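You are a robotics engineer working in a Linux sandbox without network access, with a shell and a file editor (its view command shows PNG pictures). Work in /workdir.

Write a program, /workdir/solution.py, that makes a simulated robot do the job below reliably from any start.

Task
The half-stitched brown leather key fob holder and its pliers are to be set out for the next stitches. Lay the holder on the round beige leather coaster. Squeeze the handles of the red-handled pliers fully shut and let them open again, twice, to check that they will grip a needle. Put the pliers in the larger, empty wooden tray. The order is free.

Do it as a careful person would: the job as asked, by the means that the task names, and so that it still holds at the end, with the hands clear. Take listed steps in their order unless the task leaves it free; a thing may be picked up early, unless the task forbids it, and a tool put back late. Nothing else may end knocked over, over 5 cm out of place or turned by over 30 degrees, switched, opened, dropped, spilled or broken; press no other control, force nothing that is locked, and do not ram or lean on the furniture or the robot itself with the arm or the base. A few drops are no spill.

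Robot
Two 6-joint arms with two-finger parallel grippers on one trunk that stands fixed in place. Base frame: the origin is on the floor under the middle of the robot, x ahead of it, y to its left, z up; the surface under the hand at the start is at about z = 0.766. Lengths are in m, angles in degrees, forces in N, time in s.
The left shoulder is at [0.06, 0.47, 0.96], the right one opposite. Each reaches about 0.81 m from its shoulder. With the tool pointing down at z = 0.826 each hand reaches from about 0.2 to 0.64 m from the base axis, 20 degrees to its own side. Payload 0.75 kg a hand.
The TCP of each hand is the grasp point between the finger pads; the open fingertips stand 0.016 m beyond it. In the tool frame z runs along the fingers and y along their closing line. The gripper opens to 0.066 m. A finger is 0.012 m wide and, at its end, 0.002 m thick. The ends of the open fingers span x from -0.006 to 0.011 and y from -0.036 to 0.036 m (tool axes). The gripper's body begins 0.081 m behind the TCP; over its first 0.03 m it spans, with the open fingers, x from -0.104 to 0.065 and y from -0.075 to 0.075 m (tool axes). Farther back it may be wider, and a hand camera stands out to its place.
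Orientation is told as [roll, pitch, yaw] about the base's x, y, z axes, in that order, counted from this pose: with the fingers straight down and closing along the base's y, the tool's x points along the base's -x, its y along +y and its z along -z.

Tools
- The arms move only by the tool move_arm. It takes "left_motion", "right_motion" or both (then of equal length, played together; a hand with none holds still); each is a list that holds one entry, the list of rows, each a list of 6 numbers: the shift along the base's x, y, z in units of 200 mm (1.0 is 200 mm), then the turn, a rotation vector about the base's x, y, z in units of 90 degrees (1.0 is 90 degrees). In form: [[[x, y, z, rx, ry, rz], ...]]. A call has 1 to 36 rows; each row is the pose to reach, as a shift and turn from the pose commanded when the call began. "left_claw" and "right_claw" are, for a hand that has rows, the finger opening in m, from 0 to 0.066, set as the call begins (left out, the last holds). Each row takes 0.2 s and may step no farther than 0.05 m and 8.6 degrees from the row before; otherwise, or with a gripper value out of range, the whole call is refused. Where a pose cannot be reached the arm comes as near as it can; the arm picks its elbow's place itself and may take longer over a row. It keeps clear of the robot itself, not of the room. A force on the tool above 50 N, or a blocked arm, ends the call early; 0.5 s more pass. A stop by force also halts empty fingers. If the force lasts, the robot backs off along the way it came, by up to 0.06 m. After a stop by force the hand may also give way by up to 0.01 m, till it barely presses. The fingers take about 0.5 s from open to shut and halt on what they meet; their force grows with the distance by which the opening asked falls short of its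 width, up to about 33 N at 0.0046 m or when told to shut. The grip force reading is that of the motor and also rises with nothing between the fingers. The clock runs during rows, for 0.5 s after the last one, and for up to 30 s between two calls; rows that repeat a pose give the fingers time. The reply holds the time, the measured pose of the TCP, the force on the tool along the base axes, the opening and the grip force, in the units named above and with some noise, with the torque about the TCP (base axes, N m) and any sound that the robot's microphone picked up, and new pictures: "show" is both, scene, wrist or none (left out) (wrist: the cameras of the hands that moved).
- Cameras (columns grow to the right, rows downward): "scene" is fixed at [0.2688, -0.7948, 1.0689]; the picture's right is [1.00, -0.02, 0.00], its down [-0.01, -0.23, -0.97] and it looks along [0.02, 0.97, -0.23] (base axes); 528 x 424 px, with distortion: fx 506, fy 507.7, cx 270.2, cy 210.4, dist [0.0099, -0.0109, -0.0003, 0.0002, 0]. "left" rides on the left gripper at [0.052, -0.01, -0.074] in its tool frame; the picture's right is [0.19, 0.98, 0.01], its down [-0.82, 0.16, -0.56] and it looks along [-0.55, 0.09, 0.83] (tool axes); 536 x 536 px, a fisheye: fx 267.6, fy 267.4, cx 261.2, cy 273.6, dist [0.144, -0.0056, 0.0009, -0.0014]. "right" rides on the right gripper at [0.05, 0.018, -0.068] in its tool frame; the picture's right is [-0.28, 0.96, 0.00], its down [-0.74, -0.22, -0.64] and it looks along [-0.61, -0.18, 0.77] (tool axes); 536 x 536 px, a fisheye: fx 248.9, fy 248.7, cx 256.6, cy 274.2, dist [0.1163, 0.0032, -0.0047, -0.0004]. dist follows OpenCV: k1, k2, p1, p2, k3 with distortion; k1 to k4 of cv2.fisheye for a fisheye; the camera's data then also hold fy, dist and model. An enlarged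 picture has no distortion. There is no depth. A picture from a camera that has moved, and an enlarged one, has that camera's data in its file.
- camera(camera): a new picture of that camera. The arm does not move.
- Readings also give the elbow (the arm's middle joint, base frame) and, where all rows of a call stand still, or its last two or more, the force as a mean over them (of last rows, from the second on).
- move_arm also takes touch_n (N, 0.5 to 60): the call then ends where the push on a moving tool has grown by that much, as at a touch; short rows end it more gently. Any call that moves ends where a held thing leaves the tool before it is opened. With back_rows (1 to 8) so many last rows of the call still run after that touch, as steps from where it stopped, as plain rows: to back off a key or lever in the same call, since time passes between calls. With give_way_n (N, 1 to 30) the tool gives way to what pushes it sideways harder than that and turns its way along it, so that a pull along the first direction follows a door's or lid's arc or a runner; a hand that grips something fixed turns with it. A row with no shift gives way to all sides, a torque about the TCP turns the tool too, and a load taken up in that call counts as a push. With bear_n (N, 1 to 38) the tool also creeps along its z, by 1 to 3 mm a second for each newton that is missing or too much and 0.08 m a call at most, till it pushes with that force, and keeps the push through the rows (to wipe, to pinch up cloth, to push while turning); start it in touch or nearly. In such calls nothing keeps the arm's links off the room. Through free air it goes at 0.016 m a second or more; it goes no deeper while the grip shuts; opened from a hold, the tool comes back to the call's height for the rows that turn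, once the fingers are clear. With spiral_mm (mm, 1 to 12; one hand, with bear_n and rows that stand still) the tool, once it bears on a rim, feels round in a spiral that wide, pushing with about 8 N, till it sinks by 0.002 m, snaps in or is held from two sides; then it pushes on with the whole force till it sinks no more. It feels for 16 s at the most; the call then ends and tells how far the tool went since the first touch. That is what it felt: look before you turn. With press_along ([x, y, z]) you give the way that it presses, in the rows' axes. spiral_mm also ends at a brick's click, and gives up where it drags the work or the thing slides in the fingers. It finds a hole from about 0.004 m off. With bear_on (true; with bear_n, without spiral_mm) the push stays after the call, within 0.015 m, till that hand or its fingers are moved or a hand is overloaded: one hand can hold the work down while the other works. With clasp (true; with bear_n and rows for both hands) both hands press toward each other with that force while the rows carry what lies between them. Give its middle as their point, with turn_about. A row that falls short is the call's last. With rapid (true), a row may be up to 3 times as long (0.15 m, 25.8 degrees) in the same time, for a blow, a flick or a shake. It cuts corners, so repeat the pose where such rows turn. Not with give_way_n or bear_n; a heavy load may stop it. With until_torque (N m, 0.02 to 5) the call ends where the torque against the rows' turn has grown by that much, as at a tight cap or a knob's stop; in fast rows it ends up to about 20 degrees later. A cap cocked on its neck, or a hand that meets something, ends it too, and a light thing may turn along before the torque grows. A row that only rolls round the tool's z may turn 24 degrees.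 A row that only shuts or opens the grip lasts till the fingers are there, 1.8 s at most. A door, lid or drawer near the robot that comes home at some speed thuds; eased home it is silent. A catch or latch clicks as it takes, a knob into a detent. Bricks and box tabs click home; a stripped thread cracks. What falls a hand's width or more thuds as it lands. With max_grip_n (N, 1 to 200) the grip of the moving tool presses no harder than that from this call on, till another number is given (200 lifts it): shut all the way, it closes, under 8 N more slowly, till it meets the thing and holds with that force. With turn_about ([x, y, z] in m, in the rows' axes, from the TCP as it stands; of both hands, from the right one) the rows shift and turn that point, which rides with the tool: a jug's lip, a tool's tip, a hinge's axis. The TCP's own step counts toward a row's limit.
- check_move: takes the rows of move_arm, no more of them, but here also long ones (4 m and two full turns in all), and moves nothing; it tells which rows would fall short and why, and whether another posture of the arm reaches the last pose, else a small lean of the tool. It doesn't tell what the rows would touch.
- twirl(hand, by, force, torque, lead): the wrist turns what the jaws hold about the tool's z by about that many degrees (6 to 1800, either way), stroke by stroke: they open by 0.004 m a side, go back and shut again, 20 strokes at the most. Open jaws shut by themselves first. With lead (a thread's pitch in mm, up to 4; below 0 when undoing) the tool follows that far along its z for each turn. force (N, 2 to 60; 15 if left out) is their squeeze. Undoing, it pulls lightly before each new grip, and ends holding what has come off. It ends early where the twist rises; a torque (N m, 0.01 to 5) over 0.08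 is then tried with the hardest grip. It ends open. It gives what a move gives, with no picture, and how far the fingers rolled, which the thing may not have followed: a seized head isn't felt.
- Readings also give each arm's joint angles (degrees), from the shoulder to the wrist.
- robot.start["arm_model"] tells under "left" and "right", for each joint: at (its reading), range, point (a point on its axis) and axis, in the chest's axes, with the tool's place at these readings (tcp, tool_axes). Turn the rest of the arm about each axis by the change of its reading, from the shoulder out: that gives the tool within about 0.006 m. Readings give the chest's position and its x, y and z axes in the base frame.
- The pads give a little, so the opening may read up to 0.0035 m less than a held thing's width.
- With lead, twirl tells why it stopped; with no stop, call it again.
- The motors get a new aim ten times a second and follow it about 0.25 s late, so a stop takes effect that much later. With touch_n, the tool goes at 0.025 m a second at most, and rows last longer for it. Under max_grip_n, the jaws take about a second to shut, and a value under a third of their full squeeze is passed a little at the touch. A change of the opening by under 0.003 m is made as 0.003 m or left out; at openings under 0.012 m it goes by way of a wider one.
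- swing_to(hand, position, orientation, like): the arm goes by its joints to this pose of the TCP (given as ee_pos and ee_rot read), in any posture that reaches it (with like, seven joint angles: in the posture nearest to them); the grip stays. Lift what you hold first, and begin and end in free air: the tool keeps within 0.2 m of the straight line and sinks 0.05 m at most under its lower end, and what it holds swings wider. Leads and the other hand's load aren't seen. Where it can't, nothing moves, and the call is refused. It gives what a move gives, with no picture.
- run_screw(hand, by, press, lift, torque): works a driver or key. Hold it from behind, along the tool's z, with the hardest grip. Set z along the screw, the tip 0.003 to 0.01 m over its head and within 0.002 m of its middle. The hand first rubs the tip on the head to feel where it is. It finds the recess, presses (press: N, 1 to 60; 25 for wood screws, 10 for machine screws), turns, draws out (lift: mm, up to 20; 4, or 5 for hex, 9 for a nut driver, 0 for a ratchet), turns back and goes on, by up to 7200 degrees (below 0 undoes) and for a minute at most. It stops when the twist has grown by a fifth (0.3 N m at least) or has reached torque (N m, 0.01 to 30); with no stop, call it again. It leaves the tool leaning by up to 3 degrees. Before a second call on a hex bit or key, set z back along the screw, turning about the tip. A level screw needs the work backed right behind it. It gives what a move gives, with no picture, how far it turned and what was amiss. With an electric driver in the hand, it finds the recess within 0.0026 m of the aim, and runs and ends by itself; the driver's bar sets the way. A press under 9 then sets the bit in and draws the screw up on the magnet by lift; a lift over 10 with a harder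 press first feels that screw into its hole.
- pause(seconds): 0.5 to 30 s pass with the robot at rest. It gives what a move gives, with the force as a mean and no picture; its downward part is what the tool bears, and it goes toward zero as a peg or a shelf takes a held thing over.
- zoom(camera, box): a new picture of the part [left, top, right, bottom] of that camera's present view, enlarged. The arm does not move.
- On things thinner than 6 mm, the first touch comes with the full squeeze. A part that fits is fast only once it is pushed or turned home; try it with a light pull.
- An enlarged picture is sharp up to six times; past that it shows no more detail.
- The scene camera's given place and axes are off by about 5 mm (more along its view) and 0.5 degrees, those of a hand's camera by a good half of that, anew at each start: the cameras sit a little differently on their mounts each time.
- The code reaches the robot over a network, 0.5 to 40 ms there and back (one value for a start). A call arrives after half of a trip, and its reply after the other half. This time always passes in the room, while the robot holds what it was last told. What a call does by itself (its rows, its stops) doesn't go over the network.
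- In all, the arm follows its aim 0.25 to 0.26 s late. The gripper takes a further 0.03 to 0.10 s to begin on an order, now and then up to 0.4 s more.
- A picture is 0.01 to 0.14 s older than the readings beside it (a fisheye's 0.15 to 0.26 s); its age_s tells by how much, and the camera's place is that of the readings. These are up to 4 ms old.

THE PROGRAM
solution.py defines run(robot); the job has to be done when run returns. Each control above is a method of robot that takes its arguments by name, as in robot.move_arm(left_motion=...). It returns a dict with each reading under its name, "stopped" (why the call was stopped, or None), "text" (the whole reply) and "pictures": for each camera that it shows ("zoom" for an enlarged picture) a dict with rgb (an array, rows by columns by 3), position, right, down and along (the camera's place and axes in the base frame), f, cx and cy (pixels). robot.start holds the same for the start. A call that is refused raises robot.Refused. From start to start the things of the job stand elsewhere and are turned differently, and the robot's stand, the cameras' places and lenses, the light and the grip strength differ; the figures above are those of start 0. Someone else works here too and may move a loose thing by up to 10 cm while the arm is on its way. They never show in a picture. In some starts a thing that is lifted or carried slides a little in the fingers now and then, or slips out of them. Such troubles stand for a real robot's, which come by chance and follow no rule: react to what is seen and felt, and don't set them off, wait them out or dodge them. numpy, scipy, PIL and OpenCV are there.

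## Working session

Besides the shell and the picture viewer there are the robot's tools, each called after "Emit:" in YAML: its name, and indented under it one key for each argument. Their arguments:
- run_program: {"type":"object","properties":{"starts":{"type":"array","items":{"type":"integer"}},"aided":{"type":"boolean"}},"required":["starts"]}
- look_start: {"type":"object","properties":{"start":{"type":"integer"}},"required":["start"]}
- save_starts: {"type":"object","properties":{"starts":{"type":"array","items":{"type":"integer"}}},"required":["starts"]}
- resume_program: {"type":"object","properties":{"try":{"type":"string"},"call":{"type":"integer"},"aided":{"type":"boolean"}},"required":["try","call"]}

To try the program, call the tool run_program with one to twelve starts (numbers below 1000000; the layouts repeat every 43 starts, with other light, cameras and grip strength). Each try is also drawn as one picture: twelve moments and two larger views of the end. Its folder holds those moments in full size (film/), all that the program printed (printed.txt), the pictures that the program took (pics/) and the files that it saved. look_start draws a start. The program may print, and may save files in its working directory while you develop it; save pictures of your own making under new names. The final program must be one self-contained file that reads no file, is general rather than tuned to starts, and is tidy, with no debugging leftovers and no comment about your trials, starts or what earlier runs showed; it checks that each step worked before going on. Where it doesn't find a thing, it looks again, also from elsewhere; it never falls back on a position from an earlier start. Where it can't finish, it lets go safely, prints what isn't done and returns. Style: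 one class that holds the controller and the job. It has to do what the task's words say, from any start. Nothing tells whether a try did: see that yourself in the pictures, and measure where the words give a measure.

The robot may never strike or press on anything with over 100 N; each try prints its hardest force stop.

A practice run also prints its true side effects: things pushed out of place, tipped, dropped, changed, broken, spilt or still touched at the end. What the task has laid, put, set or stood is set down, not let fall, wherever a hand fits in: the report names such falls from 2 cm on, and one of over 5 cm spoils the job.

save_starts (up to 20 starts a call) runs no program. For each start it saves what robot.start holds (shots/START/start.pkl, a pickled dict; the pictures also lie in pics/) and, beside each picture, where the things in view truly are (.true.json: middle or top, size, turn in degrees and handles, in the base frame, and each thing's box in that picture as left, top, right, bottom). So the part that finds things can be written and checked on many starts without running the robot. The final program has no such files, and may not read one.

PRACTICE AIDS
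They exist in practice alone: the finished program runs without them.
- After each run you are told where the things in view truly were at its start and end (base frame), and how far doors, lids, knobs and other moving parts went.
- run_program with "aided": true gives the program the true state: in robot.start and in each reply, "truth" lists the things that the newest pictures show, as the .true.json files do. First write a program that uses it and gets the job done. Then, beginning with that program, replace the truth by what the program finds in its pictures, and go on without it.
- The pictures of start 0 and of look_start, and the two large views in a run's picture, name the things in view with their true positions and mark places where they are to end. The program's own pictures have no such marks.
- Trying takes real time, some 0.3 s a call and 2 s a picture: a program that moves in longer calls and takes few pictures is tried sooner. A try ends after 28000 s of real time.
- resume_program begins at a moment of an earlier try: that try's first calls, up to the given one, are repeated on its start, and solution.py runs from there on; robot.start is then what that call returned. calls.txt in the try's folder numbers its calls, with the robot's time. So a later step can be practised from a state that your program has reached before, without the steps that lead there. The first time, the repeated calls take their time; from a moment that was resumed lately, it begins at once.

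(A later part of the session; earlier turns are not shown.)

```bash
cd /workdir && cat src/d_move.py && cat src/z_debug.py
```

```text
    # -------------------------------------------------------------------------------------- moving

    def command(self, hand, rows, **options):
        """Plays rows of shifts and rotation vectors, counted from the present command."""
        scaled = rows / np.repeat([0.2, 90 * DEG], 3)
        reply = self.robot.move_arm(**{hand + "_motion": [scaled.tolist()]}, **options)
        self.state.update(reply)
        if reply["stopped"]:
            raise RuntimeError(f"the {hand} hand was stopped: {reply['stopped']}")
        return reply

    def lead(self, hand):
        """How far the command of each joint is ahead of the joint, judged by the motors' torque."""
        tcp, axes = self.reading(hand)
        posture = self.posture(hand, tcp, axes)
        levers = posture.shift - np.cross(posture.spin.T, self.arms[hand].hand * axes[:, 2]).T
        force, torque = (np.array(self.state[hand + key]) for key in ("_contact_force", "_wrist_torque"))
        return -np.r_[force @ levers[:, :3], torque @ posture.spin[:, 3:]] * SOFTNESS

    def coordinates(self, hand, tip, axes):
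        """A pose as six numbers that can be blended without winding the wrist past its stop."""
        lean, yaw = lean_and_yaw(axes)
        waist = self.posture(hand, tip, axes).waist
        return np.r_[tip, turned(lean[:2], -yaw), waist + wrap(yaw - waist)]

    def rows_along(self, hand, path):
        """Rows that lead the soft joints along a path of coordinates, ahead by what their friction takes."""
        arm = self.arms[hand]
        frames = rotation(path[:, 5:] * UP) @ rotation(at_height(path[:, 3:5], 0.0)) @ DOWNWARD
        tcps, frames = self.to_reading(hand, path[:, :3], frames)
        spans = tcps - arm.hand * frames[..., 2] - arm.shoulder
        room = np.sqrt(MAX_STRETCH ** 2 - spans[:, 2] ** 2)
        tcps -= unit(spans * [1, 1, 0]) * np.maximum(length(spans[:, :2]) - room, 0)[:, None]
        tcps[0], frames[0] = self.reading(hand)
        posture = self.posture(hand, tcps, frames)
        limits = (FRICTION + FRICTION_PER_REACH * posture.radius[:, None, None]) * SOFTNESS
        leads = [self.lead(hand)]
        excess = leads[0] - np.clip(leads[0], *limits[0])
        limits += [np.minimum(excess, 0), np.maximum(excess, 0)]
        for step, limit in zip(np.diff(posture.angles, axis=0), limits[1:]):
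            leads.append(np.clip(leads[-1] + 10 * step, *limit))
        tcps = tcps + apply(posture.shift, leads)
        frames = rotation(apply(posture.spin, leads)) @ frames
        steps = np.diff(np.c_[tcps, rotation_vector(frames @ frames[0].T)], axis=0)
        parts = 1 + np.maximum(length(steps[:, :3]) / 0.048, length(steps[:, 3:]) / (8.3 * DEG)).astype(int)
        return np.cumsum(np.repeat(steps / parts[:, None], parts, axis=0), axis=0)[:36]

    def move(self, hand, tip, axes, pace=BRISK, bow=(0.0, 0.0)):
        """Moves to a pose, starting and ending softly."""
        start, goal = self.coordinates(hand, *self.pose(hand)), self.coordinates(hand, tip, axes)
        steps = np.diff(curve(start, goal, bow, np.linspace(0, 1, 21)), axis=0)
        count = 1.57 * max(length(steps[:, :3]).sum(), length(steps[:, 3:]).sum() / 3.2) / pace
        legs = 1 + int(count / 28)
        share = (1 - np.cos(np.linspace(0, np.pi, 3 + int(count / legs)))) / 2
        for leg in range(legs):
            self.command(hand, self.rows_along(hand, curve(start, goal, bow, (leg + np.r_[share, 1]) / legs)))

    def settle(self, hand, tip, axes, tolerance):
        """Moves to a pose and corrects what is left of the error across the bench."""
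        for _ in range(4):
            self.move(hand, tip, axes, CALM)
            if length((self.pose(hand)[0] - tip) * [1, 1, 0.3]) < tolerance:
                break

    def move_to_height(self, hand, z, pace=BRISK):
        tip, axes = self.pose(hand)
        self.move(hand, at_height(tip[:2], z), axes, pace)

    def travel(self, hand, tip, axes, pace=BRISK):
        """Goes up, across and down, so that the way across lies as high as the higher end."""
        rise = tip[2] - self.pose(hand)[0][2]
        if rise > 0.02:
            self.move_to_height(hand, tip[2], pace)
        elif rise < -0.03:
            self.move(hand, tip - rise * UP, axes, pace)
        self.move(hand, tip, axes, pace)

    def high(self):
        """A height at which the tips are clear of all that stands on the bench."""
        benches = [arm.bench for arm in self.arms.values() if arm.bench is not None]
        return benches[0] + HIGH if benches else min(self.robot.start[hand + "_ee_pos"][2] for hand in SIDE) + 0.02

    def park(self, hand):
        place = np.array([PARK[0], SIDE[hand] * PARK[1], self.high()])
        if length(self.pose(hand)[0] - place) > 0.03:
            self.travel(hand, place, DOWNWARD)

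    def relax(self, hand):
        """Takes the command back to where the hand is, so that it no longer presses."""
        posture, lead = self.posture(hand, *self.reading(hand)), self.lead(hand)
        self.command(hand, -np.outer([0.5, 1], np.r_[posture.shift @ lead, posture.spin @ lead]))

    def grip(self, hand, opening, force=200):
        """Opens or shuts the fingers, and tells the opening at which they came to rest."""
        self.command(hand, np.zeros((5, 6)), max_grip_n=force, **{hand + "_claw": opening})
        return self.state[hand + "_opening"]


# ==== development harness ====
import pickle, time, traceback
np.set_printoptions(suppress=True, precision=1, linewidth=220)
def mm(v): return np.round(np.asarray(v) * 1000, 1)
def th(t): return f"xy {mm(t.xy)} yaw {wrap(t.yaw)/DEG:.1f} size {t.size:.3f} lift {mm(t.lift)}" + (f" score {t.score:.2f}/{t.support/max(t.seen,0.01):.2f} seen {t.seen:.2f}" if hasattr(t, "score") else "")
class Debug(Job):
    def say(self, *a):
        print(f"[{self.n} t{self.state['time']:.0f}]", *a, file=self.log, flush=True)
    def __init__(self, robot):
        self.log = open("log.txt", "w"); self.n = 0; self.spots = []; self.joints = []; self.last = []; self.path = None
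        super().__init__(robot)
    def tell(self, r, tag):
        T = {t["name"]: t for t in r.get("truth") or []}
        o = [f"{k[:6]} {mm(T[k]['centre'])} y{T[k].get('yaw')} t{T[k].get('tilt')}" for k in ("needle-nose pliers", "leather key fob holder") if k in T]
        if T: self.say("  TRUE", tag, *o, "joint", T.get("pliers handle", {}).get("now"))
    def rows_along(self, hand, path):
        self.path = path; return super().rows_along(hand, path)
    def command(self, hand, rows, **o):
        self.n += 1; path, self.path = self.path, None
        before = (self.reading(hand), self.lead(hand))
        try: r = super().command(hand, rows, **o)
        except RuntimeError as e:
            self.say("STOP", e, len(rows), "F", self.state[hand + "_contact_force"], "open", mm(self.state[hand + "_opening"]), "tip", mm(self.pose(hand)[0])); raise
        if path is not None:
            frames = rotation(path[:, 5:] * UP) @ rotation(at_height(path[:, 3:5], 0.0)) @ DOWNWARD
            self.joints.append(dict(n=self.n, hand=hand, rows=rows, want=self.to_reading(hand, path[:, :3], frames), before=before, after=(self.reading(hand), self.lead(hand)),
                                    load=self.arms[hand].load and self.arms[hand].load.name, z=path[-1, 2] - (self.arms[hand].bench or 0)))
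        if self.arms[hand].load: self.tell(r, "held")
        return r
    def move(self, hand, tip, axes, *a, **k):
        super().move(hand, tip, axes, *a, **k)
        p, r = self.pose(hand); b = self.arms[hand].bench or 0
        self.say("  move", hand, mm(tip - b * UP), "err", mm(p - tip), rotation_vector(r @ axes.T) / DEG, "F", self.state[hand + "_contact_force"], "open", mm(self.state[hand + "_opening"]), "str", mm(self.posture(hand, *self.reading(hand)).stretch))
    def grip(self, hand, opening, *a, **k):
        if opening and self.state[hand + "_grip_force"] > 3 and PEEK and 0: self.tell(self.robot.camera(camera=hand), "before opening"); self.n += 1
        r = super().grip(hand, opening, *a, **k)
        self.say("grip", hand, mm(opening), "->", mm(r), self.state[hand + "_grip_force"], "tip", mm(self.pose(hand)[0] - (self.arms[hand].bench or 0) * UP))
        if opening == 0 and PEEK: self.tell(self.robot.camera(camera=hand), "shut"); self.n += 1
        return r
    def calibrate(self, hand):
        super().calibrate(hand); a = self.arms[hand]
        self.say("  cal", hand, len(a.matches), a.errors / DEG, mm(a.bench), "mount", mm(a.mount))
    def fit(self, *a, **k):
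        t = super().fit(*a, **k); self.last.append(t); return t
    def keep(self, name, views, ok, L, tag):
        self.say(tag if ok else "MISS", name, views[0].hand, len(views), th(L[0]), [round(float(t.score), 2) for t in L[1:]])
        arm = self.arms[views[0].hand]
        self.spots.append(dict(n=self.n, name=name, ok=ok, thing=L[0], hand=views[0].hand, views=[[id(w) for w in arm.views].index(id(v)) for v in views], errors=arm.errors, bench=arm.bench))
    def spot(self, name, view):
        self.last = []; r = super().spot(name, view)
        if len(self.last) == 1: self.keep(name, [view], r, self.last, "same")
        self.last = []
        return r
    def fits(self, name, views, *a, **k):
        if len(self.last) == 1: self.say("  not confirmed", name, th(self.last[0]))
        self.last = []; r = super().fits(name, views, *a, **k)
        self.keep(name, views, bool(r), sorted(self.last, key=lambda t: -t.score), "see"); self.last = []
        return r
    def choose(self, *a, **k):
        p = super().choose(*a, **k)
        self.say("plan", p.grip.name, p.hand, np.r_[mm([p.grasp.x, p.grasp.y]), np.r_[p.grasp.yaw, p.grasp.skew, p.grasp.pitch, p.grasp.roll] / DEG].round(), round(p.cost, 2), p.targets.__name__, th(p.place)); return p
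    def route(self, hand, place):
        r = super().route(hand, place); self.say("route", mm(r[0]), r[1]); return r
    def check_tray(self, hand):
        self.last = []
        try: super().check_tray(hand)
        finally: self.keep("tray", [self.arms[hand].views[-1]], True, self.last, "check"); self.last = []
    def let_go(self):
        self.say("TROUBLE", str(__import__("sys").exc_info()[1])[:90]); super().let_go()
    def touch_down(self, hand, *a, **k):
        r = super().touch_down(hand, *a, **k); self.say("touch", mm(r)); return r
    def dump(self):
        for a in self.arms.values():
            a.matches = a.matches.astype(np.float32)
            for v in a.views: v.tones = v.marks = v.rays = None; v.clear = v.clear > 0.5
        pickle.dump((self.arms, self.spots), open("job.pkl", "wb")); np.save("room.npy", np.float16(self.room)); pickle.dump(self.joints, open("joints.pkl", "wb"))
def run(robot):
    global PEEK, print
    import builtins
    print = lambda *a, **k: builtins.print(*([a[0], "slip"] if len(a) > 1 and "left the tool" in str(a[1]) and not k else a), **k)
    PEEK = "truth" in robot.start
    job = Debug(robot); t = time.process_time()
    try: job.run()
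    except Exception: print(traceback.format_exc()[-700:])
    print("calls", job.n, "cpu", round(time.process_time() - t)); job.dump()
```

```bash
cd /workdir && cat src/e_job.py
```

```text
    # ------------------------------------------------------------------------------------ planning

    def floor(self, hand, xy):
        """How high over the bench fingertips come to stand around plane points."""
        tray, coaster = (self.arms[hand].things[name] for name in ("tray", "coaster"))
        return (TRAY_FLOOR * tray.size * (depth_inside(tray, xy) > 0)
                + COASTER_TOP * coaster.size * (length(xy - coaster.xy) < COASTER_RADIUS + 0.01))

    def grasp_pose(self, hand, thing, grasp, above=0.0):
        """The hand's poses for grasps on a thing, or that far above them."""
        yaw = thing.yaw + grasp.yaw + grasp.skew
        xy = thing.xy + thing.size * turned(np.stack([grasp.x, grasp.y], axis=-1), thing.yaw)
        z = self.floor(hand, xy) + grasp.height + TIP_HALF_WIDTH * np.abs(np.sin(grasp.pitch)) + above
        # The finger nearer to the robot rides a little higher, lest it catch on the bench's edge.
        roll = grasp.roll + 1.2 * DEG * np.sin(yaw)
        return at_height(xy, self.arms[hand].bench + z), tool_axes(yaw, grasp.pitch, roll)

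    def clearance(self, hand, tip, axes, opening):
        """The room that the gripper has to spare at poses: to the tray's walls, the bench and the robot's plate."""
        arm, tray = self.arms[hand], self.arms[hand].things["tray"]
        rim = arm.bench + TRAY_RIM * tray.size + 0.012
        fingers, body = gripper_corners(tip, axes, opening)
        depth, above_rim = depth_inside(tray, fingers[..., :12, :2]), fingers[..., :12, 2] > rim
        walls = np.maximum(np.min(depth + above_rim, axis=-1), np.min(above_rim - depth - TRAY_WALL, axis=-1))
        beneath = np.where(depth_inside(tray, body[..., :2]) > -0.035, rim, arm.bench + 0.018)
        rooms = [walls - 0.004, np.min(body[..., 2] - beneath, axis=-1)]
        tcp, read_axes = self.to_reading(hand, tip, axes)
        for corners in [fingers, body] + gripper_corners(tcp + read_axes @ TIP, read_axes, opening):
            rooms.append(np.maximum(corners[..., 0] - PLATE_FRONT, corners[..., 2] - PLATE_TOP).min(axis=-1))
        return np.min(rooms, axis=0)

    def hazard(self, points, margin):
        """From 1 where one of the plane points meets a loose thing, toward 0 where all keep off by many margins."""
        return np.exp(-look_up(self.room, points, 0.0).min(axis=-1) / margin)

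    def brink(self, hand, points):
        """Above 1 where the middle of plane points is much nearer to the bench's edge than tray and coaster are."""
        safe = min(self.arms[hand].things[base].xy[0] for base in BASES.values())
        return np.maximum(safe - points[..., 0].mean(axis=-1), 0) / 0.05

    def strain(self, hand, thing, grasp, above=0.0):
        """How awkward grasps are; infinite if out of reach or without room for the gripper."""
        arm = self.arms[hand]
        tip, axes = self.grasp_pose(hand, thing, grasp)
        posture = self.posture(hand, *self.to_reading(hand, tip, axes))
        raised = self.posture(hand, *self.to_reading(hand, tip + 0.025 * UP, axes))
        stretch = np.maximum(posture.stretch, raised.stretch)
        twist = np.abs(wrap(lean_and_yaw(axes)[1] - posture.waist))
        clearance = self.clearance(hand, tip + above * UP, axes, grasp.opening)
        possible = ((stretch < MAX_STRETCH) & (posture.lean < arm.max_lean - 1.5 * DEG) & (posture.radius > 0.13)
                    & (np.abs(posture.bend - 67 * DEG) < 52 * DEG) & (twist < 145 * DEG) & (clearance > 0))
        cost = (np.exp((stretch - MAX_STRETCH) / 0.008) + np.exp((posture.lean - arm.max_lean) / (3 * DEG))
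                + (twist / (150 * DEG)) ** 4 + np.exp(-clearance / 0.004)
                + 4 * self.hazard(gripper_corners(tip, axes, grasp.opening)[0][..., :4, :2], 0.008))
        return np.where(possible, cost, np.inf)

    def plan(self, grip, targets, hand):
        """The cheapest of a hand's grasps and the target that suits it; the cost is infinite if there is none."""
        grasps = grip.grasps.copy()
        grasps.cost += self.strain(hand, self.arms[hand].things[grip.name], grasps)
        grasps = grasps[np.argsort(grasps.cost)[:120]]
        places, cost = (targets if np.isfinite(grasps.cost[0]) else self.in_place)(hand, grip.name)
        cost = cost + grasps.cost[:, None] + self.strain(hand, places, squared_up(grasps)[:, None])
        i, k = np.unravel_index(cost.argmin(), cost.shape)
        return SimpleNamespace(cost=cost[i, k], hand=hand, grip=grip, grasp=grasps[i], targets=targets,
                               place=placed(places, places.xy[k], places.yaw[k]))

    def choose(self, ways, hand=None):
        """The plan for the first way that works, by this hand if it can."""
        for grip, targets in ways:
            for hands in ([hand], [other(hand)]) if hand else (SIDE,):
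                plan = min((self.plan(grip, targets, each) for each in hands), key=lambda plan: plan.cost)
                if np.isfinite(plan.cost):
                    return plan
        raise LookupError(f"no hand reaches the {ways[0][0].name}")

    def ways(self, name):
        """How to grip a thing and where to bring it: straight to its base, or else by way of the bench."""
        if name == "pliers":
            return [(ONE_HANDLE, self.in_tray), (ONE_HANDLE, self.on_the_way)]
        return [(FLANGE_EDGES, self.on_coaster), (FLANGE_EDGES, self.on_the_way), (ASKEW_SIDES, self.on_the_way)]

    def in_place(self, hand, name):
        """Like the other targets, gives places for a thing and their costs: here just the one it has."""
        thing = self.arms[hand].things[name]
        return placed(thing, thing.xy[None], np.r_[thing.yaw]), np.zeros(1)

    def in_tray(self, hand, name):
        """Places well inside the tray, best where a hand has room to squeeze the handles."""
        thing, tray = (self.arms[hand].things[key] for key in (name, "tray"))
        x, y, yaw = combinations(np.arange(-2, 3) * 0.012, (-0.015, 0, 0.015), np.arange(0, 360, 10) * DEG).T
        xy = tray.xy + turned(np.c_[x, y] + 0.03 * thing.size * heading(yaw), tray.yaw)
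        room = depth_inside(tray, outline(name, placed(thing, xy, tray.yaw + yaw))).min(axis=-1)
        roomy = room > 0.01
        places = placed(thing, xy[roomy], tray.yaw + yaw[roomy])
        squeeze = np.min([self.strain(each, places, BOTH_HANDLES.plain[:, None]) for each in SIDE], axis=(0, 1))
        return places, (0.02 / room[roomy]) ** 2 + np.minimum(3 * squeeze, 20)

    def on_coaster(self, hand, name):
        thing, coaster = (self.arms[hand].things[key] for key in (name, "coaster"))
        turn = np.arange(-170, 181, 10) * DEG
        return placed(thing, np.tile(coaster.xy, (len(turn), 1)), thing.yaw + turn), (turn / np.pi) ** 2

    def on_the_way(self, hand, name):
        """Places on the bare bench from which one of the hands can bring a thing to its base."""
        thing, tray = (self.arms[hand].things[key] for key in (name, "tray"))
        x, y, turn = combinations(*[np.arange(-11, 12) * 0.02] * 2, np.arange(-160, 181, 20) * DEG).T
        xy, yaw = thing.xy + np.c_[x, y], thing.yaw + turn
        points = ground(name, placed(thing, xy, yaw))
        cost = (10 * self.hazard(points, 0.012) + 5 * self.brink(hand, points) ** 2 + (turn / np.pi) ** 2
                + 6 * length(points.mean(axis=1) - ground(name, thing).mean(axis=0)))
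        barred = depth_inside(tray, points) > -0.025
        for key in {"coaster", "holder", "pliers"} - {name}:
            barred |= length(points - outline(key, self.arms[hand].things[key]).mean(axis=0)) < 0.065
        cost[barred.any(axis=1)] = np.inf
        best = np.argsort(cost)[:500]
        places, onward = placed(thing, xy[best], yaw[best]), []
        grip, goal = self.ways(name)[0]
        grasps = grip.plain[:, None]
        for taker in SIDE:
            goals, goal_cost = goal(taker, name)
            delivery = np.min(goal_cost + self.strain(taker, goals, grasps), axis=1, keepdims=True)
            onward.append(grasps.cost + delivery + 3 * self.strain(taker, places, grasps))
        return places, cost[best] + np.min(onward, axis=(0, 1))

    def load_at(self, hand, tip, yaw):
        """Where the thing that a hand holds is, with the tip at such places and the tool turned by yaw."""
        arm = self.arms[hand]
        grasp, origin = arm.load.grasp, arm.load.origin
        xy = tip[..., :2] - origin.size * turned([grasp.x, grasp.y], yaw - grasp.yaw)
        return placed(origin, xy, yaw - grasp.yaw, tip[..., 2] - arm.bench)

    def route(self, hand, place):
        """The bow of a way over bare bench, where a slip does no harm, and whether it crosses the tray's wall."""
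        load, tray = self.arms[hand].load, self.arms[hand].things["tray"]
        start = self.coordinates(hand, *self.pose(hand))
        goal = self.coordinates(hand, *self.grasp_pose(hand, place, load.grasp))
        bows = combinations(np.arange(-10, 11) * 0.015, np.arange(-4, 5) * 0.015)
        paths = curve(start, goal, bows, np.linspace(0, 1, 31))
        passed = self.load_at(hand, paths[..., :3], paths[..., 5])
        points = ground(load.name, passed)
        depth = depth_inside(tray, points)
        over_wall = (depth.max(axis=-1) > -0.015) & (depth.min(axis=-1) < 0)
        strain = np.minimum(self.strain(hand, passed, load.grasp, CARRY), 10) / 10
        risk = 0.1 + 4 * self.hazard(points, 0.012) + self.brink(hand, points) ** 2 + np.maximum(over_wall, strain ** 2)
        best = np.argmin(dot(risk[:, 1:], length(np.diff(paths[..., :2], axis=1))))
        return bows[best], over_wall[best].any()

    # ------------------------------------------------------------------------------------ handling

    def approach(self, name, ways, hand):
        """Brings open fingers to just above a thing, looking at each height; starts over if it has moved."""
        level, in_doubt = 0, True
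        for _ in range(16):
            if level < 2:
                plan = self.choose(ways, hand)
            hand, thing = plan.hand, self.arms[plan.hand].things[name]
            tip, axes = self.grasp_pose(hand, thing, plan.grasp, (HOVER, 0.06, 0.035, 0.0)[level])
            offset = self.coordinates(hand, tip, axes) - self.coordinates(hand, *self.pose(hand))
            if length(offset[:2]) + 0.04 * length(offset[3:]) > (np.inf, 0.07, 0.03, 0.012)[level]:
                level = 0
                continue
            if level == 3:
                return plan
            if level == 0:
                self.park(other(hand))
                self.travel(hand, tip, axes)
            else:
                self.move(hand, tip, axes, CALM)
            level += 1
            if not self.spot(name, self.look(hand)) and in_doubt:
                self.inspect(hand, name)
                level, in_doubt = 0, displacement(name, thing, self.arms[hand].things[name]) > 0.005
        raise RuntimeError(f"the hand does not come to rest over the {name}")

    def touch_down(self, hand, thing, grasp):
        """Goes down a little beyond a grasp's pose, and tells how far above that pose the hand was halted."""
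        self.settle(hand, *self.grasp_pose(hand, thing, grasp, 0.013), 0.002)
        self.move(hand, *self.grasp_pose(hand, thing, grasp, -0.005), GENTLE)
        self.relax(hand)
        return self.pose(hand)[0][2] - self.grasp_pose(hand, thing, grasp)[0][2]

    def straddle(self, name, ways, hand):
        """Sets the fingertips down on both sides of the part to be gripped."""
        plan = self.approach(name, ways, hand)
        if plan.grasp.opening < OPEN:
            self.grip(plan.hand, plan.grasp.opening)
        height = self.touch_down(plan.hand, self.arms[plan.hand].things[name], plan.grasp)
        if height > plan.grip.ledge + 0.005:
            raise RuntimeError(f"the fingers were halted {height * 1000:.0f} mm too high at the {name}")
        plan.grasp.height = np.clip(height, 0, plan.grip.ledge)
        return plan

    def clasp(self, plan):
        """Shuts the fingers, and checks by their opening that they have the right part between them."""
        grip, size = plan.grip, self.arms[plan.hand].things[plan.grip.name].size
        width = self.grip(plan.hand, 0.0, grip.force)
        if not grip.widths[0] < width / size < grip.widths[1]:
            self.grip(plan.hand, plan.grasp.opening)
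            raise RuntimeError(f"the fingers shut to {width * 1000:.0f} mm at the {grip.name}")

    def rise(self, hand):
        """Draws the fingers up and clear of what they held, and opens them fully."""
        bench = self.arms[hand].bench
        if bench is not None and self.pose(hand)[0][2] < bench + 0.04:
            self.move_to_height(hand, bench + 0.05, 0.012)
        if bench is not None and self.pose(hand)[0][2] < bench + HOVER - 0.02:
            self.move_to_height(hand, bench + HOVER)
        if self.state[hand + "_opening"] < OPEN - 0.004:
            self.grip(hand, OPEN)

    def carried(self, hand):
        """Where the thing that a hand holds is now."""
        tip, axes = self.pose(hand)
        return self.load_at(hand, tip, lean_and_yaw(axes)[1])

    def carry_to(self, hand, place):
        """Carries the load to above a place, no higher than it must."""
        arm = self.arms[hand]
        bow, over_wall = self.route(hand, place)
        tip, axes = self.grasp_pose(hand, place, arm.load.grasp, CARRY)
        tip[2] += over_wall * TRAY_RIM * arm.things["tray"].size - self.floor(hand, tip[:2])
        for _ in range(2):
            if self.pose(hand)[0][2] < tip[2] - 0.005:
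                self.move_to_height(hand, tip[2], 0.012)
        self.move(hand, tip, axes, STEADY, bow)
        if self.state[hand + "_opening"] < EMPTY:
            raise RuntimeError(f"the {arm.load.name} slipped out")

    def check_tray(self, hand):
        """Makes sure, by the little that shows around the load, that the tray has not been moved."""
        view = self.look(hand)
        self.hide(view, self.arms[hand].load.name, self.carried(hand))
        tray, shift = self.refit("tray", view)
        if tray.seen > 0.12 and (tray.support < 0.4 * tray.seen or shift > 0.015):
            raise RuntimeError("the tray is no longer where it was")

    def release(self, hand):
        """Opens the fingers and draws them up, noting that the load lies below them."""
        load, thing = self.arms[hand].load, self.carried(hand)
        self.note(hand, load.name, placed(thing, thing.xy, thing.yaw, self.floor(hand, self.pose(hand)[0][:2])))
        self.arms[hand].load = None
        self.grip(hand, load.grasp.opening)
        self.rise(hand)

    def transfer(self, name):
        """Takes a thing and sets it down on its base, or on the way there."""
        hand = self.choose(self.ways(name)).hand
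        self.inspect(hand, BASES[name])
        plan = self.straddle(name, self.ways(name), hand)
        hand, arm = plan.hand, self.arms[plan.hand]
        self.set_down_by.pop(name, None)
        self.clasp(plan)
        arm.load = SimpleNamespace(name=name, grasp=squared_up(plan.grasp), origin=arm.things[name])
        self.carry_to(hand, plan.place)
        if plan.targets == self.in_tray:
            self.check_tray(hand)
        if self.touch_down(hand, plan.place, arm.load.grasp) > 0.012:
            raise RuntimeError(f"the {name} met something on the way down")
        self.release(hand)
        if plan.targets != self.on_the_way:
            self.set_down_by[name] = hand

    def let_go(self):
        """After a trouble: puts back what is still held, and lifts both hands clear."""
        for hand, arm in self.arms.items():
            with suppress(RuntimeError, self.robot.Refused):
                if arm.load and self.grip(hand, 0.0) > EMPTY:
                    self.carry_to(hand, arm.load.origin)
                    self.touch_down(hand, arm.load.origin, arm.load.grasp)
            with suppress(RuntimeError, self.robot.Refused):
                if arm.load:
                    self.release(hand)
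                self.rise(hand)

    # ------------------------------------------------------------------------------------- the job

    def find_things(self):
        self.survey(list(SHAPES))
        return True

    def deliver(self, name):
        """Tells whether a thing lies on its base, set down there by hand; if not, brings it a step nearer."""
        hand = self.set_down_by.get(name)
        if hand:
            self.inspect(hand, name, BASES[name])
            thing, base = (self.arms[hand].things[key] for key in (name, BASES[name]))
            if name == "pliers" and depth_inside(base, outline(name, thing)).min() > -0.003:
                return True
            if name == "holder" and length(thing.xy - base.xy) < 0.014:
                return True
        self.transfer(name)
        return False

    def test_pliers(self):
        """Squeezes the handles shut and lets them open, till that has been done twice."""
        if self.squeezes == 2:
            return True
        if not any(np.isfinite(self.plan(BOTH_HANDLES, self.in_place, hand).cost) for hand in SIDE):
            self.transfer("pliers")
            return False
        plan = self.straddle("pliers", [(BOTH_HANDLES, self.in_place)], None)
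        while self.squeezes < 2:
            self.clasp(plan)
            self.squeezes += 1
            self.grip(plan.hand, OPEN)
            if not self.spot("pliers", self.look(plan.hand)):
                raise RuntimeError("the handles are not seen open between the fingers")
        self.rise(plan.hand)
        return True

    def withdraw(self):
        for hand in SIDE:
            self.park(hand)
        return True

    def attempt(self, step):
        """Repeats a step till it tells that it is done, or till a thing is lost or out of reach."""
        for _ in range(12):
            try:
                if step():
                    return True
            except (RuntimeError, LookupError, self.robot.Refused) as trouble:
                print("Trouble:", trouble)
                self.let_go()
                if isinstance(trouble, LookupError):
                    break
        return False

    def run(self):
        steps = {"put the pliers in the tray": lambda: self.deliver("pliers"),
                 "squeeze the pliers shut twice": self.test_pliers,
                 "lay the holder on the coaster": lambda: self.deliver("holder")}
        undone = list(steps)
        if self.attempt(self.find_things):
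            for _ in range(2):  # the second round sees whether it all still holds
                undone = [task for task, step in steps.items() if not self.attempt(step)]
        self.attempt(self.withdraw)
        for task in undone:
            print("Not done:", task)


def run(robot):
    Job(robot).run()
```

```bash
cd /workdir && cat tools/ed.py && cat tools/dbg.py && cat tools/held.py && ls runs && ls tools && ls shots | head -30
```

```text
def sub(path, old, new):
    s=open(path).read(); assert s.count(old)==1,(path,old,s.count(old)); open(path,'w').write(s.replace(old,new))
def between(path, a, b, new):
    s=open(path).read(); i=s.index(a); j=s.index(b,i) if b else len(s); open(path,'w').write(s[:i]+new+s[j:])
A,B,C,D,E,Z=('/workdir/src/'+n for n in('a_head.py','b_shapes.py','c_sense.py','d_move.py','e_job.py','z_debug.py'))
import sys,pickle; sys.path.insert(0,'/workdir/tools')
from off3 import *
def loadrun(d):
    arms,spots=pickle.load(open(f'/workdir/runs/{d}/job.pkl','rb')); J=Job.__new__(Job); J.arms=arms
    for a in arms.values():
        for v in a.views: v.tones=np.log(v.picture['rgb']+np.float32(10)); v.clear=v.clear.astype(np.float32)
    return J,spots
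def show(J,sp,half=None,px=400,thing=None):
    a=J.arms[sp['hand']]; a.errors=sp['errors']; a.bench=sp['bench']; t=thing or sp['thing']; sh=SHAPES[sp['name']]; V=[a.views[k] for k in sp['views']]
    half=half or {'tray':0.15,'pliers':0.11}.get(sp['name'],0.08); step=2*half/px; part=sh.layers[0]
    im=mosaic(J,V,t.xy,half,step,t.lift+part.z*t.size); im=(255*(im/255.)**0.7).astype(np.uint8)
    overlay(im,t.size*turned(part.edges[:,:2],t.yaw),half,step,(0,255,0) if sp['ok'] else (0,128,255))
    return im,f"{sp['n']} {sp['name']} {sp['hand']} n{len(V)} {t.score:.2f} s{t.size:.2f}"
if __name__=='__main__':
    name=sys.argv[1]; ims=[]
    for d in sys.argv[2:]:
        d,*n=d.split(':'); J,S=loadrun(d)
        for sp in S:
            if name in(sp['name'],'all') and (not n or str(sp['n']) in n[0].split(',')):
                im,l=show(J,sp); ims.append((im,d+' '+l))
    sheet(ims,'/workdir/view/a.png',4,(400,400))
import sys,re,numpy as np
# compact: each grip, then relative true pose of the load vs the tip at each move
def nums(s): return np.array([float(x) for x in re.findall(r'-?\d+\.?\d*',s)])
for d in sys.argv[1:]:
    print('==',d); L=open(f'/workdir/runs/{d}/log.txt').read().split('\n'); cur=None; name=None; line=''
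    for i,l in enumerate(L):
        if '] plan' in l: name=l.split()[3]; pl=l.split('] plan ')[1].split(']')[0]+']'
        if 'TRUE' in l and 'needle' in l:
            m=re.search((r'needle' if name=='pliers' else 'leathe')+r' \[(.*?)\] y(\S+) t(\S+)',l)
            if m: cur=np.r_[nums(m[1]),float(m[2]),float(m[3])]
            if 'shut' in l: ref=cur[:3]-tip; 
        if re.search(r'grip \w+ 0.0 ->',l):
            tip=nums(l.split('tip')[1]); print(line); line=f"{l.split(']')[0]}] {pl} ->{l.split('->')[1].split('tip')[0]} z{tip[2]}:"; last=None
        if '  move' in l and 'TRUE held' in L[i-1]:
            p=nums(l.split('move')[1].split('err')[0])+nums(l.split('err')[1])[:3]; r=np.r_[cur[:3]-p-ref,cur[4]]
            if last is None or abs(r-last).max()>1.9: line+=f" {np.round(r).astype(int).tolist()}".replace(', ',','); last=r
            else: line+='.'
        if 'STOP' in l: line+=' '+l.split(']')[0]+'] STOP '+re.search(r'row \d+',l)[0]+'/'+l.split('F')[0].split()[-1]+(' slip' if 'left the tool' in l else l)
        if 'TROUBLE' in l and 'left the tool' not in l: line+=' !'+l[-45:]
    print(line)
002_start3
003_start1
003_start10
003_start14
003_start7
004_start0
004_start3
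005_start11
006_start0
006_start1
006_start2
006_start7
007_start10
007_start3
007_start7
008_start1
008_start11
008_start14
008_start7
ba.py
ba2.py
base_exp.py
core.py
dbg.py
ed.py
fing.py
fric.py
fric2.py
fric3.py
geo.py
held.py
mos.py
needles.py
off1.py
off2.py
off3.py
off4.py
off5.py
offplan.py
offroute.py
reach.py
shape.py
shape2.py
shape3.py
sheet.py
truth.py
0
1
10
11
12
13
14
15
16
17
18
19
2
3
4
5
6
7
8
9
```

```bash
cd /workdir && grep -v "cal \|TRUE" runs/008_start14/log.txt | cut -c1-190 | sed -n 20,140p
```

```text
[31 t58] see pliers left 6 xy [320.3  22.5] yaw -58.7 size 0.982 lift 0.0 score 0.69/0.69 seen 1.00 [0.4, 0.36, 0.34]
[31 t58] see pliers right 6 xy [333.3  21.7] yaw -58.9 size 0.990 lift 0.0 score 0.77/0.77 seen 1.00 [0.46, 0.4, 0.39]
[31 t58] MISS holder left 6 xy [593.1  70.6] yaw 39.4 size 0.971 lift 0.0 score 0.49/0.49 seen 1.00 [0.31, 0.28, 0.0]
[31 t58] see holder right 6 xy [607.3  70.6] yaw 38.4 size 0.991 lift 0.0 score 0.71/0.71 seen 1.00 [0.39, 0.33, 0.0]
[31 t58] see coaster left 6 xy [421.  143.8] yaw -2.4 size 0.979 lift 0.0 score 0.94/0.94 seen 1.00 [0.65, 0.48, 0.42]
[31 t58] see coaster right 6 xy [434.5 143.1] yaw 1.3 size 0.979 lift 0.0 score 0.95/0.95 seen 1.00 [0.42, 0.4, 0.37]
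[31 t58] see tray left 6 xy [ 409.3 -223.6] yaw 2.1 size 1.115 lift 0.0 score 0.75/0.75 seen 0.77 [0.66, 0.53, 0.46]
[31 t58] see tray right 6 xy [ 409.5 -240.3] yaw 1.7 size 1.000 lift 0.0 score 0.92/0.92 seen 1.00 [0.62, 0.6, 0.55]
[31 t58] plan pliers right [-40.  18. 164.   0.  15.   0.] 0.84 in_tray xy [ 379.8 -241.2] yaw -178.3 size 0.990 lift 0.0
[32 t90]   move right [ 376.1 -262.3  204.5] err [-0.2 -3.1 -7.4] [-0.3  0.6 -0.2] F [-11.6, -8.5, -3.8] open 66.0 str 435.6
[33 t92]   move right [ 376.1 -262.3  150. ] err [-1.7 -1.   1.2] [ 0.2 -0.1  0.1] F [1.9, 1.2, 5.7] open 66.0 str 412.4
[34 t92] same tray right 1 xy [ 409.3 -240.7] yaw 1.7 size 0.990 lift 0.0 score 0.90/0.90 seen 0.88 []
[34 t92] plan pliers right [-40.  18. 164.   0.  15.   0.] 0.88 in_tray xy [ 379.7 -241.6] yaw -178.3 size 0.990 lift 0.0
[35 t97]   move right [328.1  64.8 150.6] err [ 3.8 -2.3 -9.5] [-0.5  1.1 -0.3] F [-15.4, -25.0, -3.8] open 66.0 str 585.2
[36 t98]   move right [328.1  64.8 111.3] err [-3.4  3.   0.8] [0.3 0.1 0.1] F [14.3, 22.7, 0.7] open 66.0 str 575.5
[37 t99] same pliers right 1 xy [333.3  21.6] yaw -59.0 size 0.991 lift 0.0 score 0.82/0.82 seen 1.00 []
[37 t99] plan pliers right [-40.  18. 164.   0.  15.   0.] 0.89 in_tray xy [ 379.6 -241.6] yaw -178.3 size 0.991 lift 0.0
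[38 t102]   move right [328.1  64.8  61.3] err [ 2.9 -1.5  4.6] [ 0.4 -0.5  0.2] F [2.3, 3.8, 5.5] open 66.0 str 565.6
[39 t102] same pliers right 1 xy [333.5  21.3] yaw -59.2 size 0.992 lift 0.0 score 0.84/0.84 seen 1.00 []
[40 t104]   move right [328.4  64.5  36.3] err [ 0.9 -1.8  0.3] [ 0.  -0.1 -0.1] F [2.5, 2.0, 5.3] open 66.0 str 562.8
[41 t105] same pliers right 1 xy [333.6  21.1] yaw -58.6 size 0.993 lift 0.0 score 0.84/0.84 seen 0.83 []
[42 t107] grip right 26.0 -> 25.8 0.1 tip [327.8  63.1  35.2]
[43 t108]   move right [328.2  64.3  14.3] err [-0.1 -0.1  0.7] [-0.3  0.  -0.3] F [-11.3, -20.5, 5.1] open 25.8 str 563.7
[44 t110]   move right [328.2  64.3  -3.7] err [1.7 1.2 6.1] [ 0.6  0.2 -0.2] F [4.3, 5.7, 14.6] open 24.8 str 562.8
[45 t111] touch 1.0
[46 t113] grip right 0.0 -> 6.8 25.8 tip [329.9  66.    2.3]
[47 t113] route [75. 30.] True
[48 t115]   move right [329.9  66.   45. ] err [ 4.1  6.8 11.2] [ 0.9 -0.6  0.2] F [0.2, 0.4, -9.1] open 6.8 str 569.2
[50 t125]   move right [ 419.8 -258.2   45. ] err [-1.6 -0.8  5.8] [-1.4 -0.5 -0.1] F [11.0, 9.1, -7.8] open 6.8 str 385.8
[51 t126] check tray right 1 xy [ 409.7 -240.3] yaw 2.3 size 0.977 lift 0.0 score 0.38/0.92 seen 0.29 []
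[52 t128]   move right [ 419.8 -258.2   20.2] err [-0.3  0.2 -0.7] [-0.1 -0.1 -0.2] F [1.7, 1.7, 4.8] open 6.8 str 382.7
[53 t130]   move right [ 419.8 -258.2    2.2] err [ 2.6 -0.1  5.8] [ 0.5 -0.5 -0.3] F [-6.5, -2.4, 13.3] open 6.8 str 382.0
[54 t131] touch 0.5
[55 t133] grip right 26.0 -> 25.8 0.1 tip [ 423.1 -258.7    7.8]
[56 t135]   move right [ 423.1 -258.7   50. ] err [1.7 1.4 1.4] [ 0.   0.2 -0.3] F [1.8, 1.2, -9.4] open 25.8 str 388.8
[57 t137]   move right [ 424.9 -257.3  110. ] err [ 1.1 -1.4  0.7] [-0.2 -0.2 -0.2] F [0.2, 0.0, -9.8] open 25.8 str 401.7
[58 t139] grip right 66.0 -> 66.0 0.1 tip [ 426.  -258.8  110.9]
[59 t140]   move right [ 426.  -258.8  150. ] err [ 3.6  0.6 10.2] [ 1.  -1.2 -0.2] F [1.4, 0.1, -9.3] open 66.0 str 416.4
[60 t144]   move right [ 400.  -261.3  150. ] err [ 0.5 -0.2 -0.2] [ 0.6  0.7 -0.5] F [-9.0, -6.3, -1.5] open 66.0 str 434.2
[61 t144] same pliers right 1 xy [ 381.8 -242.3] yaw -178.1 size 0.981 lift 5.9 score 0.81/0.81 seen 1.00 []
[61 t144] same tray right 1 xy [ 409.  -240.8] yaw 1.6 size 0.989 lift 0.0 score 0.92/0.92 seen 0.93 []
[61 t144] plan pliers right [-60.   0. 180.   0.   0.   0.] 0.34 in_place xy [ 381.8 -242.3] yaw -178.1 size 0.981 lift 0.0
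[62 t147]   move right [ 440.6 -240.4  149.8] err [-1.   0.6 -2.4] [-0.7  0.4  0.6] F [-14.4, -8.2, -1.8] open 66.0 str 476.5
[63 t149]   move right [ 440.6 -240.4  115.9] err [-1.8  1.  -1.2] [ 0.1 -0.3 -0.1] F [1.8, 2.7, 4.6] open 66.0 str 462.2
[64 t149] same pliers right 1 xy [ 381.9 -241.8] yaw -178.1 size 0.982 lift 5.9 score 0.84/0.84 seen 1.00 []
[64 t149] plan pliers right [-60.   0. 180.   0.   0.   0.] 0.33 in_place xy [ 381.9 -241.8] yaw -178.1 size 0.982 lift 0.0
[65 t152]   move right [ 440.8 -239.9   65.9] err [-0.2 -1.5  0.3] [ 0.1 -0.2 -0.1] F [1.8, 2.9, 4.9] open 66.0 str 452.1
[66 t152] same pliers right 1 xy [ 381.5 -241.9] yaw -178.1 size 0.985 lift 5.9 score 0.86/0.86 seen 1.00 []
[67 t154]   move right [ 440.5 -240.    40.9] err [ 0.6 -0.8 -0.7] [-0.1  0.  -0. ] F [2.6, 1.7, 6.2] open 66.0 str 450.1
[68 t155] same pliers right 1 xy [ 381.5 -241.7] yaw -178.2 size 0.989 lift 5.9 score 0.86/0.86 seen 1.00 []
[69 t157]   move right [ 440.8 -239.8   18.9] err [0.5 0.2 0.9] [-0.  0.  0.] F [2.2, 0.6, 4.8] open 66.0 str 448.9
[70 t159]   move right [ 440.8 -239.8    0.9] err [ 0.1 -0.   5.3] [-0. -0. -0.] F [2.7, 1.5, 17.9] open 66.0 str 447.3
[71 t160] touch 0.0
[72 t161] grip right 0.0 -> 38.4 26.6 tip [ 442.5 -238.4    6.6]
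[74 t164] grip right 66.0 -> 66.0 0.1 tip [ 442.3 -238.5    6.8]
[75 t164] same pliers right 1 xy [ 382.3 -240. ] yaw -178.3 size 0.995 lift 5.9 score 0.85/0.85 seen 1.00 []
[76 t166] grip right 0.0 -> 38.4 25.8 tip [ 442.2 -238.5    6.8]
[78 t169] grip right 66.0 -> 66.0 0.0 tip [ 442.1 -238.7    6.8]
[79 t169] same pliers right 1 xy [ 381.5 -240.3] yaw -178.3 size 0.993 lift 5.9 score 0.85/0.85 seen 1.00 []
[80 t172]   move right [ 442.1 -238.7   50. ] err [6.3 2.7 8.5] [ 1.  -1.2 -0. ] F [-0.7, -0.5, -10.5] open 66.0 str 453.7
[81 t173]   move right [ 448.4 -236.   110. ] err [ 0.3  0.2 -1.5] [ 0.   0.1 -0. ] F [-0.3, 0.4, -9.2] open 66.0 str 464.5
[81 t173] plan holder left [  2.   0.   0. -24.  40.  -6.] 22.77 on_the_way xy [587.3  30.6] yaw -41.6 size 0.991 lift 0.0
[82 t176]   move right [ 448.7 -235.8  198.5] err [2.8 0.5 0.1] [-0.  -0.  -0.3] F [0.5, 0.6, -9.2] open 66.0 str 498.0
[83 t179]   move right [ 270.  -420.   198.5] err [-2.2  0.2  7.1] [ 0.4 -0.8  0. ] F [12.5, 5.0, 0.3] open 66.0 str 303.8
[84 t182]   move left [391.3 170.6 198.3] err [-1.1  0.8 -5.4] [0.5 0.4 0.2] F [-13.0, 12.6, -3.8] open 66.0 str 495.1
[85 t184]   move left [391.3 170.6 150. ] err [ 0.3 -0.2  1.8] [-0.1 -0.2  0.1] F [2.9, -2.0, 6.1] open 66.0 str 478.5
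[86 t184] same coaster left 1 xy [420.2 144.2] yaw -3.9 size 0.975 lift 0.0 score 0.95/0.95 seen 1.00 []
[86 t184] plan holder left [  2.   0.   0. -24.  40.  -6.] 22.75 on_the_way xy [587.3  30.6] yaw -41.6 size 0.991 lift 0.0
[87 t190]   move left [608.9  71.8 151.6] err [ -1.6   1.  -11.9] [ 1.7  0.7 -0.2] F [-23.3, 25.1, -1.2] open 66.0 str 597.9
[88 t192]   move left [608.9  71.8 113.2] err [ 2.4 -0.7  1.9] [-0.4 -0.8 -0. ] F [27.2, -27.7, -1.3] open 66.0 str 590.9
[89 t192]   not confirmed holder xy [606.4  68.1] yaw 35.2 size 0.880 lift 0.0 score 0.08/0.08 seen 0.93
[89 t192] see holder left 1 xy [592.3  72.4] yaw 40.3 size 0.980 lift 0.0 score 0.83/0.83 seen 0.79 [0.59, 0.3, 0.23]
[89 t192] plan holder left [  2.   0.   0. -21.  40.  -6.] 19.02 on_the_way xy [572.3  52.4] yaw -19.7 size 0.980 lift 0.0
[90 t197]   move left [593.8  73.7  63.2] err [-0.4  2.1  2.4] [ 0.1 -0.2  0. ] F [5.2, -5.2, 4.9] open 66.0 str 582.9
[91 t197] same holder left 1 xy [592.9  72.5] yaw 39.7 size 1.001 lift 0.0 score 0.75/0.75 seen 1.00 []
[92 t200]   move left [594.4  73.8  38.2] err [-0.   0.6  0. ] [ 0.  -0.   0.3] F [-5.5, 5.3, 3.4] open 66.0 str 583.4
[93 t200] same holder left 1 xy [593.3  73.2] yaw 39.5 size 1.016 lift 0.0 score 0.72/0.72 seen 1.00 []
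[94 t202]   move left [594.9  74.5  16.2] err [-1.1  0.9  1.5] [-0.4 -0.1 -0. ] F [4.6, -6.2, 5.0] open 66.0 str 580.7
[95 t204]   move left [594.9  74.5  -1.8] err [ 3.6 -3.   8.6] [-0.3 -0.8 -0.5] F [-9.1, 9.5, 9.2] open 66.0 str 585.0
[96 t205] touch 3.9
[97 t207] grip left 0.0 -> 47.3 11.7 tip [598.8  71.2   8.6]
[98 t207] route [0. 0.] False
[99 t209]   move left [598.8  71.2  26.1] err [-2.5  2.  -9.7] [0.9 1.  0.1] F [-2.3, 2.3, -9.1] open 47.3 str 586.3
[100 t210]   move left [596.3  73.2  26.1] err [-0.7  0.7  0.4] [ 0.  -0.1 -0.3] F [22.8, -25.7, -8.6] open 47.3 str 584.3
[101 t214]   move left [574.1  51.7  26.1] err [-2.2 -0.4 -0.6] [-0.3  1.3  0.1] F [13.8, -14.8, -8.6] open 47.3 str 529.9
[102 t215]   move left [574.1  51.7  20.1] err [-3.5 -0.8  0.8] [ 0.   0.1 -0.3] F [1.6, 0.4, 4.1] open 47.3 str 527.3
[103 t216]   move left [574.1  51.7  20.1] err [-0.4  2.1 -2.9] [0.1 0.1 0.1] F [-15.3, 14.1, 5.5] open 47.3 str 528.1
[104 t217]   move left [574.1  51.7  20.1] err [1.5 0.4 1.3] [0.2 0.2 0.2] F [-14.2, 14.9, 2.8] open 47.3 str 530.9
[105 t220]   move left [574.1  51.7   2.1] err [ 2.4 -0.8  6.6] [-0.6 -0.8 -0.4] F [7.3, -5.8, 6.5] open 47.3 str 529.3
[106 t220] touch 1.7
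[107 t222] grip left 66.0 -> 66.0 0.1 tip [576.2  51.    8.4]
[108 t224]   move left [576.2  51.   50. ] err [ 0.4  2.4 -8.3] [1.1 0.4 0.4] F [-1.6, 2.4, -8.8] open 66.0 str 530.4
[109 t226]   move left [576.6  53.4 110. ] err [-0.6  0.2 -0.2] [-0.1  0.  -0.1] F [-2.5, 1.5, -9.6] open 66.0 str 534.6
[109 t226] plan holder left [ 2.  0.  0.  0. 30.  0.] 0.44 on_coaster xy [420.2 144.2] yaw -17.3 size 1.016 lift 0.0
[110 t227]   move left [576.   53.6 150. ] err [ 1.6 -1.6  0.4] [-0.  0. -0.] F [-2.4, 1.3, -8.5] open 66.0 str 543.8
[111 t230]   move left [390.6 171.  150. ] err [-1.1 -1.1  9.3] [-0.8  0.4  0.4] F [9.2, -7.2, -4.0] open 66.0 str 479.8
[112 t231] same coaster left 1 xy [419.4 144.9] yaw -2.5 size 0.972 lift 0.0 score 0.94/0.94 seen 1.00 []
[112 t231] plan holder left [ 2.  0.  0.  0. 30.  0.] 0.44 on_coaster xy [419.4 144.9] yaw -17.3 size 1.016 lift 0.0
[113 t234]   move left [576.6  51.  159.2] err [-1.9 -1.2 -7.9] [ 1.1 -0.  -0. ] F [-2.2, 2.2, 2.7] open 66.0 str 586.8
[114 t236]   move left [576.6  51.  112.5] err [-1.4  0.9 -0.9] [-0.1  0.  -0.2] F [7.3, -6.4, 5.3] open 66.0 str 574.9
[115 t236] same holder left 1 xy [570.2  51.1] yaw -20.1 size 0.965 lift 0.0 score 0.67/0.67 seen 1.00 []
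[115 t236] plan holder left [ 2.  0.  0.  0. 25.  0.] 0.41 on_coaster xy [419.4 144.9] yaw -20.1 size 0.965 lift 0.0
[116 t239]   move left [572.   50.4  62.1] err [-2.1  3.   0.8] [-0.1  0.1  0.6] F [-23.0, 21.4, 0.8] open 66.0 str 578.9
[117 t240] same holder left 1 xy [570.4  50.9] yaw -20.2 size 0.975 lift 0.0 score 0.64/0.64 seen 1.00 []
[118 t242]   move left [572.2  50.2  37.1] err [ 1.2 -1.2 -1.8] [ 0.   0.  -0.1] F [-23.1, 22.0, 2.7] open 66.0 str 581.7
[119 t243] same holder left 1 xy [570.7  51.1] yaw -20.0 size 0.988 lift 0.0 score 0.64/0.64 seen 1.00 []
[120 t245]   move left [572.5  50.5  15.1] err [-0.3 -0.2  0.8] [-0.3 -0.3 -0.5] F [6.1, -5.9, 3.6] open 66.0 str 577.8
[121 t247]   move left [572.5  50.5  -2.9] err [-0.6 -1.3  5. ] [-0.3 -0.4  0.5] F [-22.6, 20.9, 10.6] open 66.0 str 578.6
[122 t248] touch 9.8
[122 t248] TROUBLE the fingers were halted 10 mm too high at the holder
[123 t250]   move left [575.2  44.9  50. ] err [ 1.3 -0.1 -2. ] [-0.2 -0.2 -0.1] F [3.9, -4.5, -7.2] open 66.0 str 583.0
[124 t251]   move left [576.5  44.8 110. ] err [ 2.2 -0.9  4.7] [-0.2 -0.1 -0. ] F [-7.3, 6.6, -7.4] open 66.0 str 592.6
[124 t251] plan holder left [ 2.  0.  0.  0. 30.  0.] 0.41 on_coaster xy [419.4 144.9] yaw -20.0 size 0.988 lift 0.0
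[125 t252]   move left [578.7  43.9 150. ] err [-0.9  1.5  1.1] [0.  0.1 0.5] F [-24.1, 23.2, -3.8] open 66.0 str 599.1
[126 t255]   move left [389.7 171.7 150. ] err [ 3.3  0.  13.8] [-1.4 -0.2  0.4] F [13.9, -13.0, -1.7] open 66.0 str 479.7
[127 t256] same coaster left 1 xy [419.4 145.2] yaw -2.1 size 0.969 lift 0.0 score 0.95/0.95 seen 1.00 []
[127 t256] plan holder left [ 2.  0.  0.  0. 30.  0.] 0.41 on_coaster xy [419.4 145.2] yaw -20.0 size 0.988 lift 0.0
[128 t259]   move left [572.5  50.5 163.8] err [ -2.6  -1.9 -11. ] [ 1.   0.7 -0.3] F [-22.9, 22.1, -4.4] open 66.0 str 583.8
[129 t260]   move left [572.5  50.5 112.5] err [ 0.3  0.4 -1.3] [ 0.1 -0.3 -0. ] F [5.6, -5.5, 5.0] open 66.0 str 571.2
[130 t261] same holder left 1 xy [569.9  50.9] yaw -20.3 size 0.962 lift 0.0 score 0.66/0.66 seen 1.00 []
[130 t261] plan holder left [ 2.  0.  0.  0. 25.  0.] 0.41 on_coaster xy [419.4 145.2] yaw -20.3 size 0.962 lift 0.0
```

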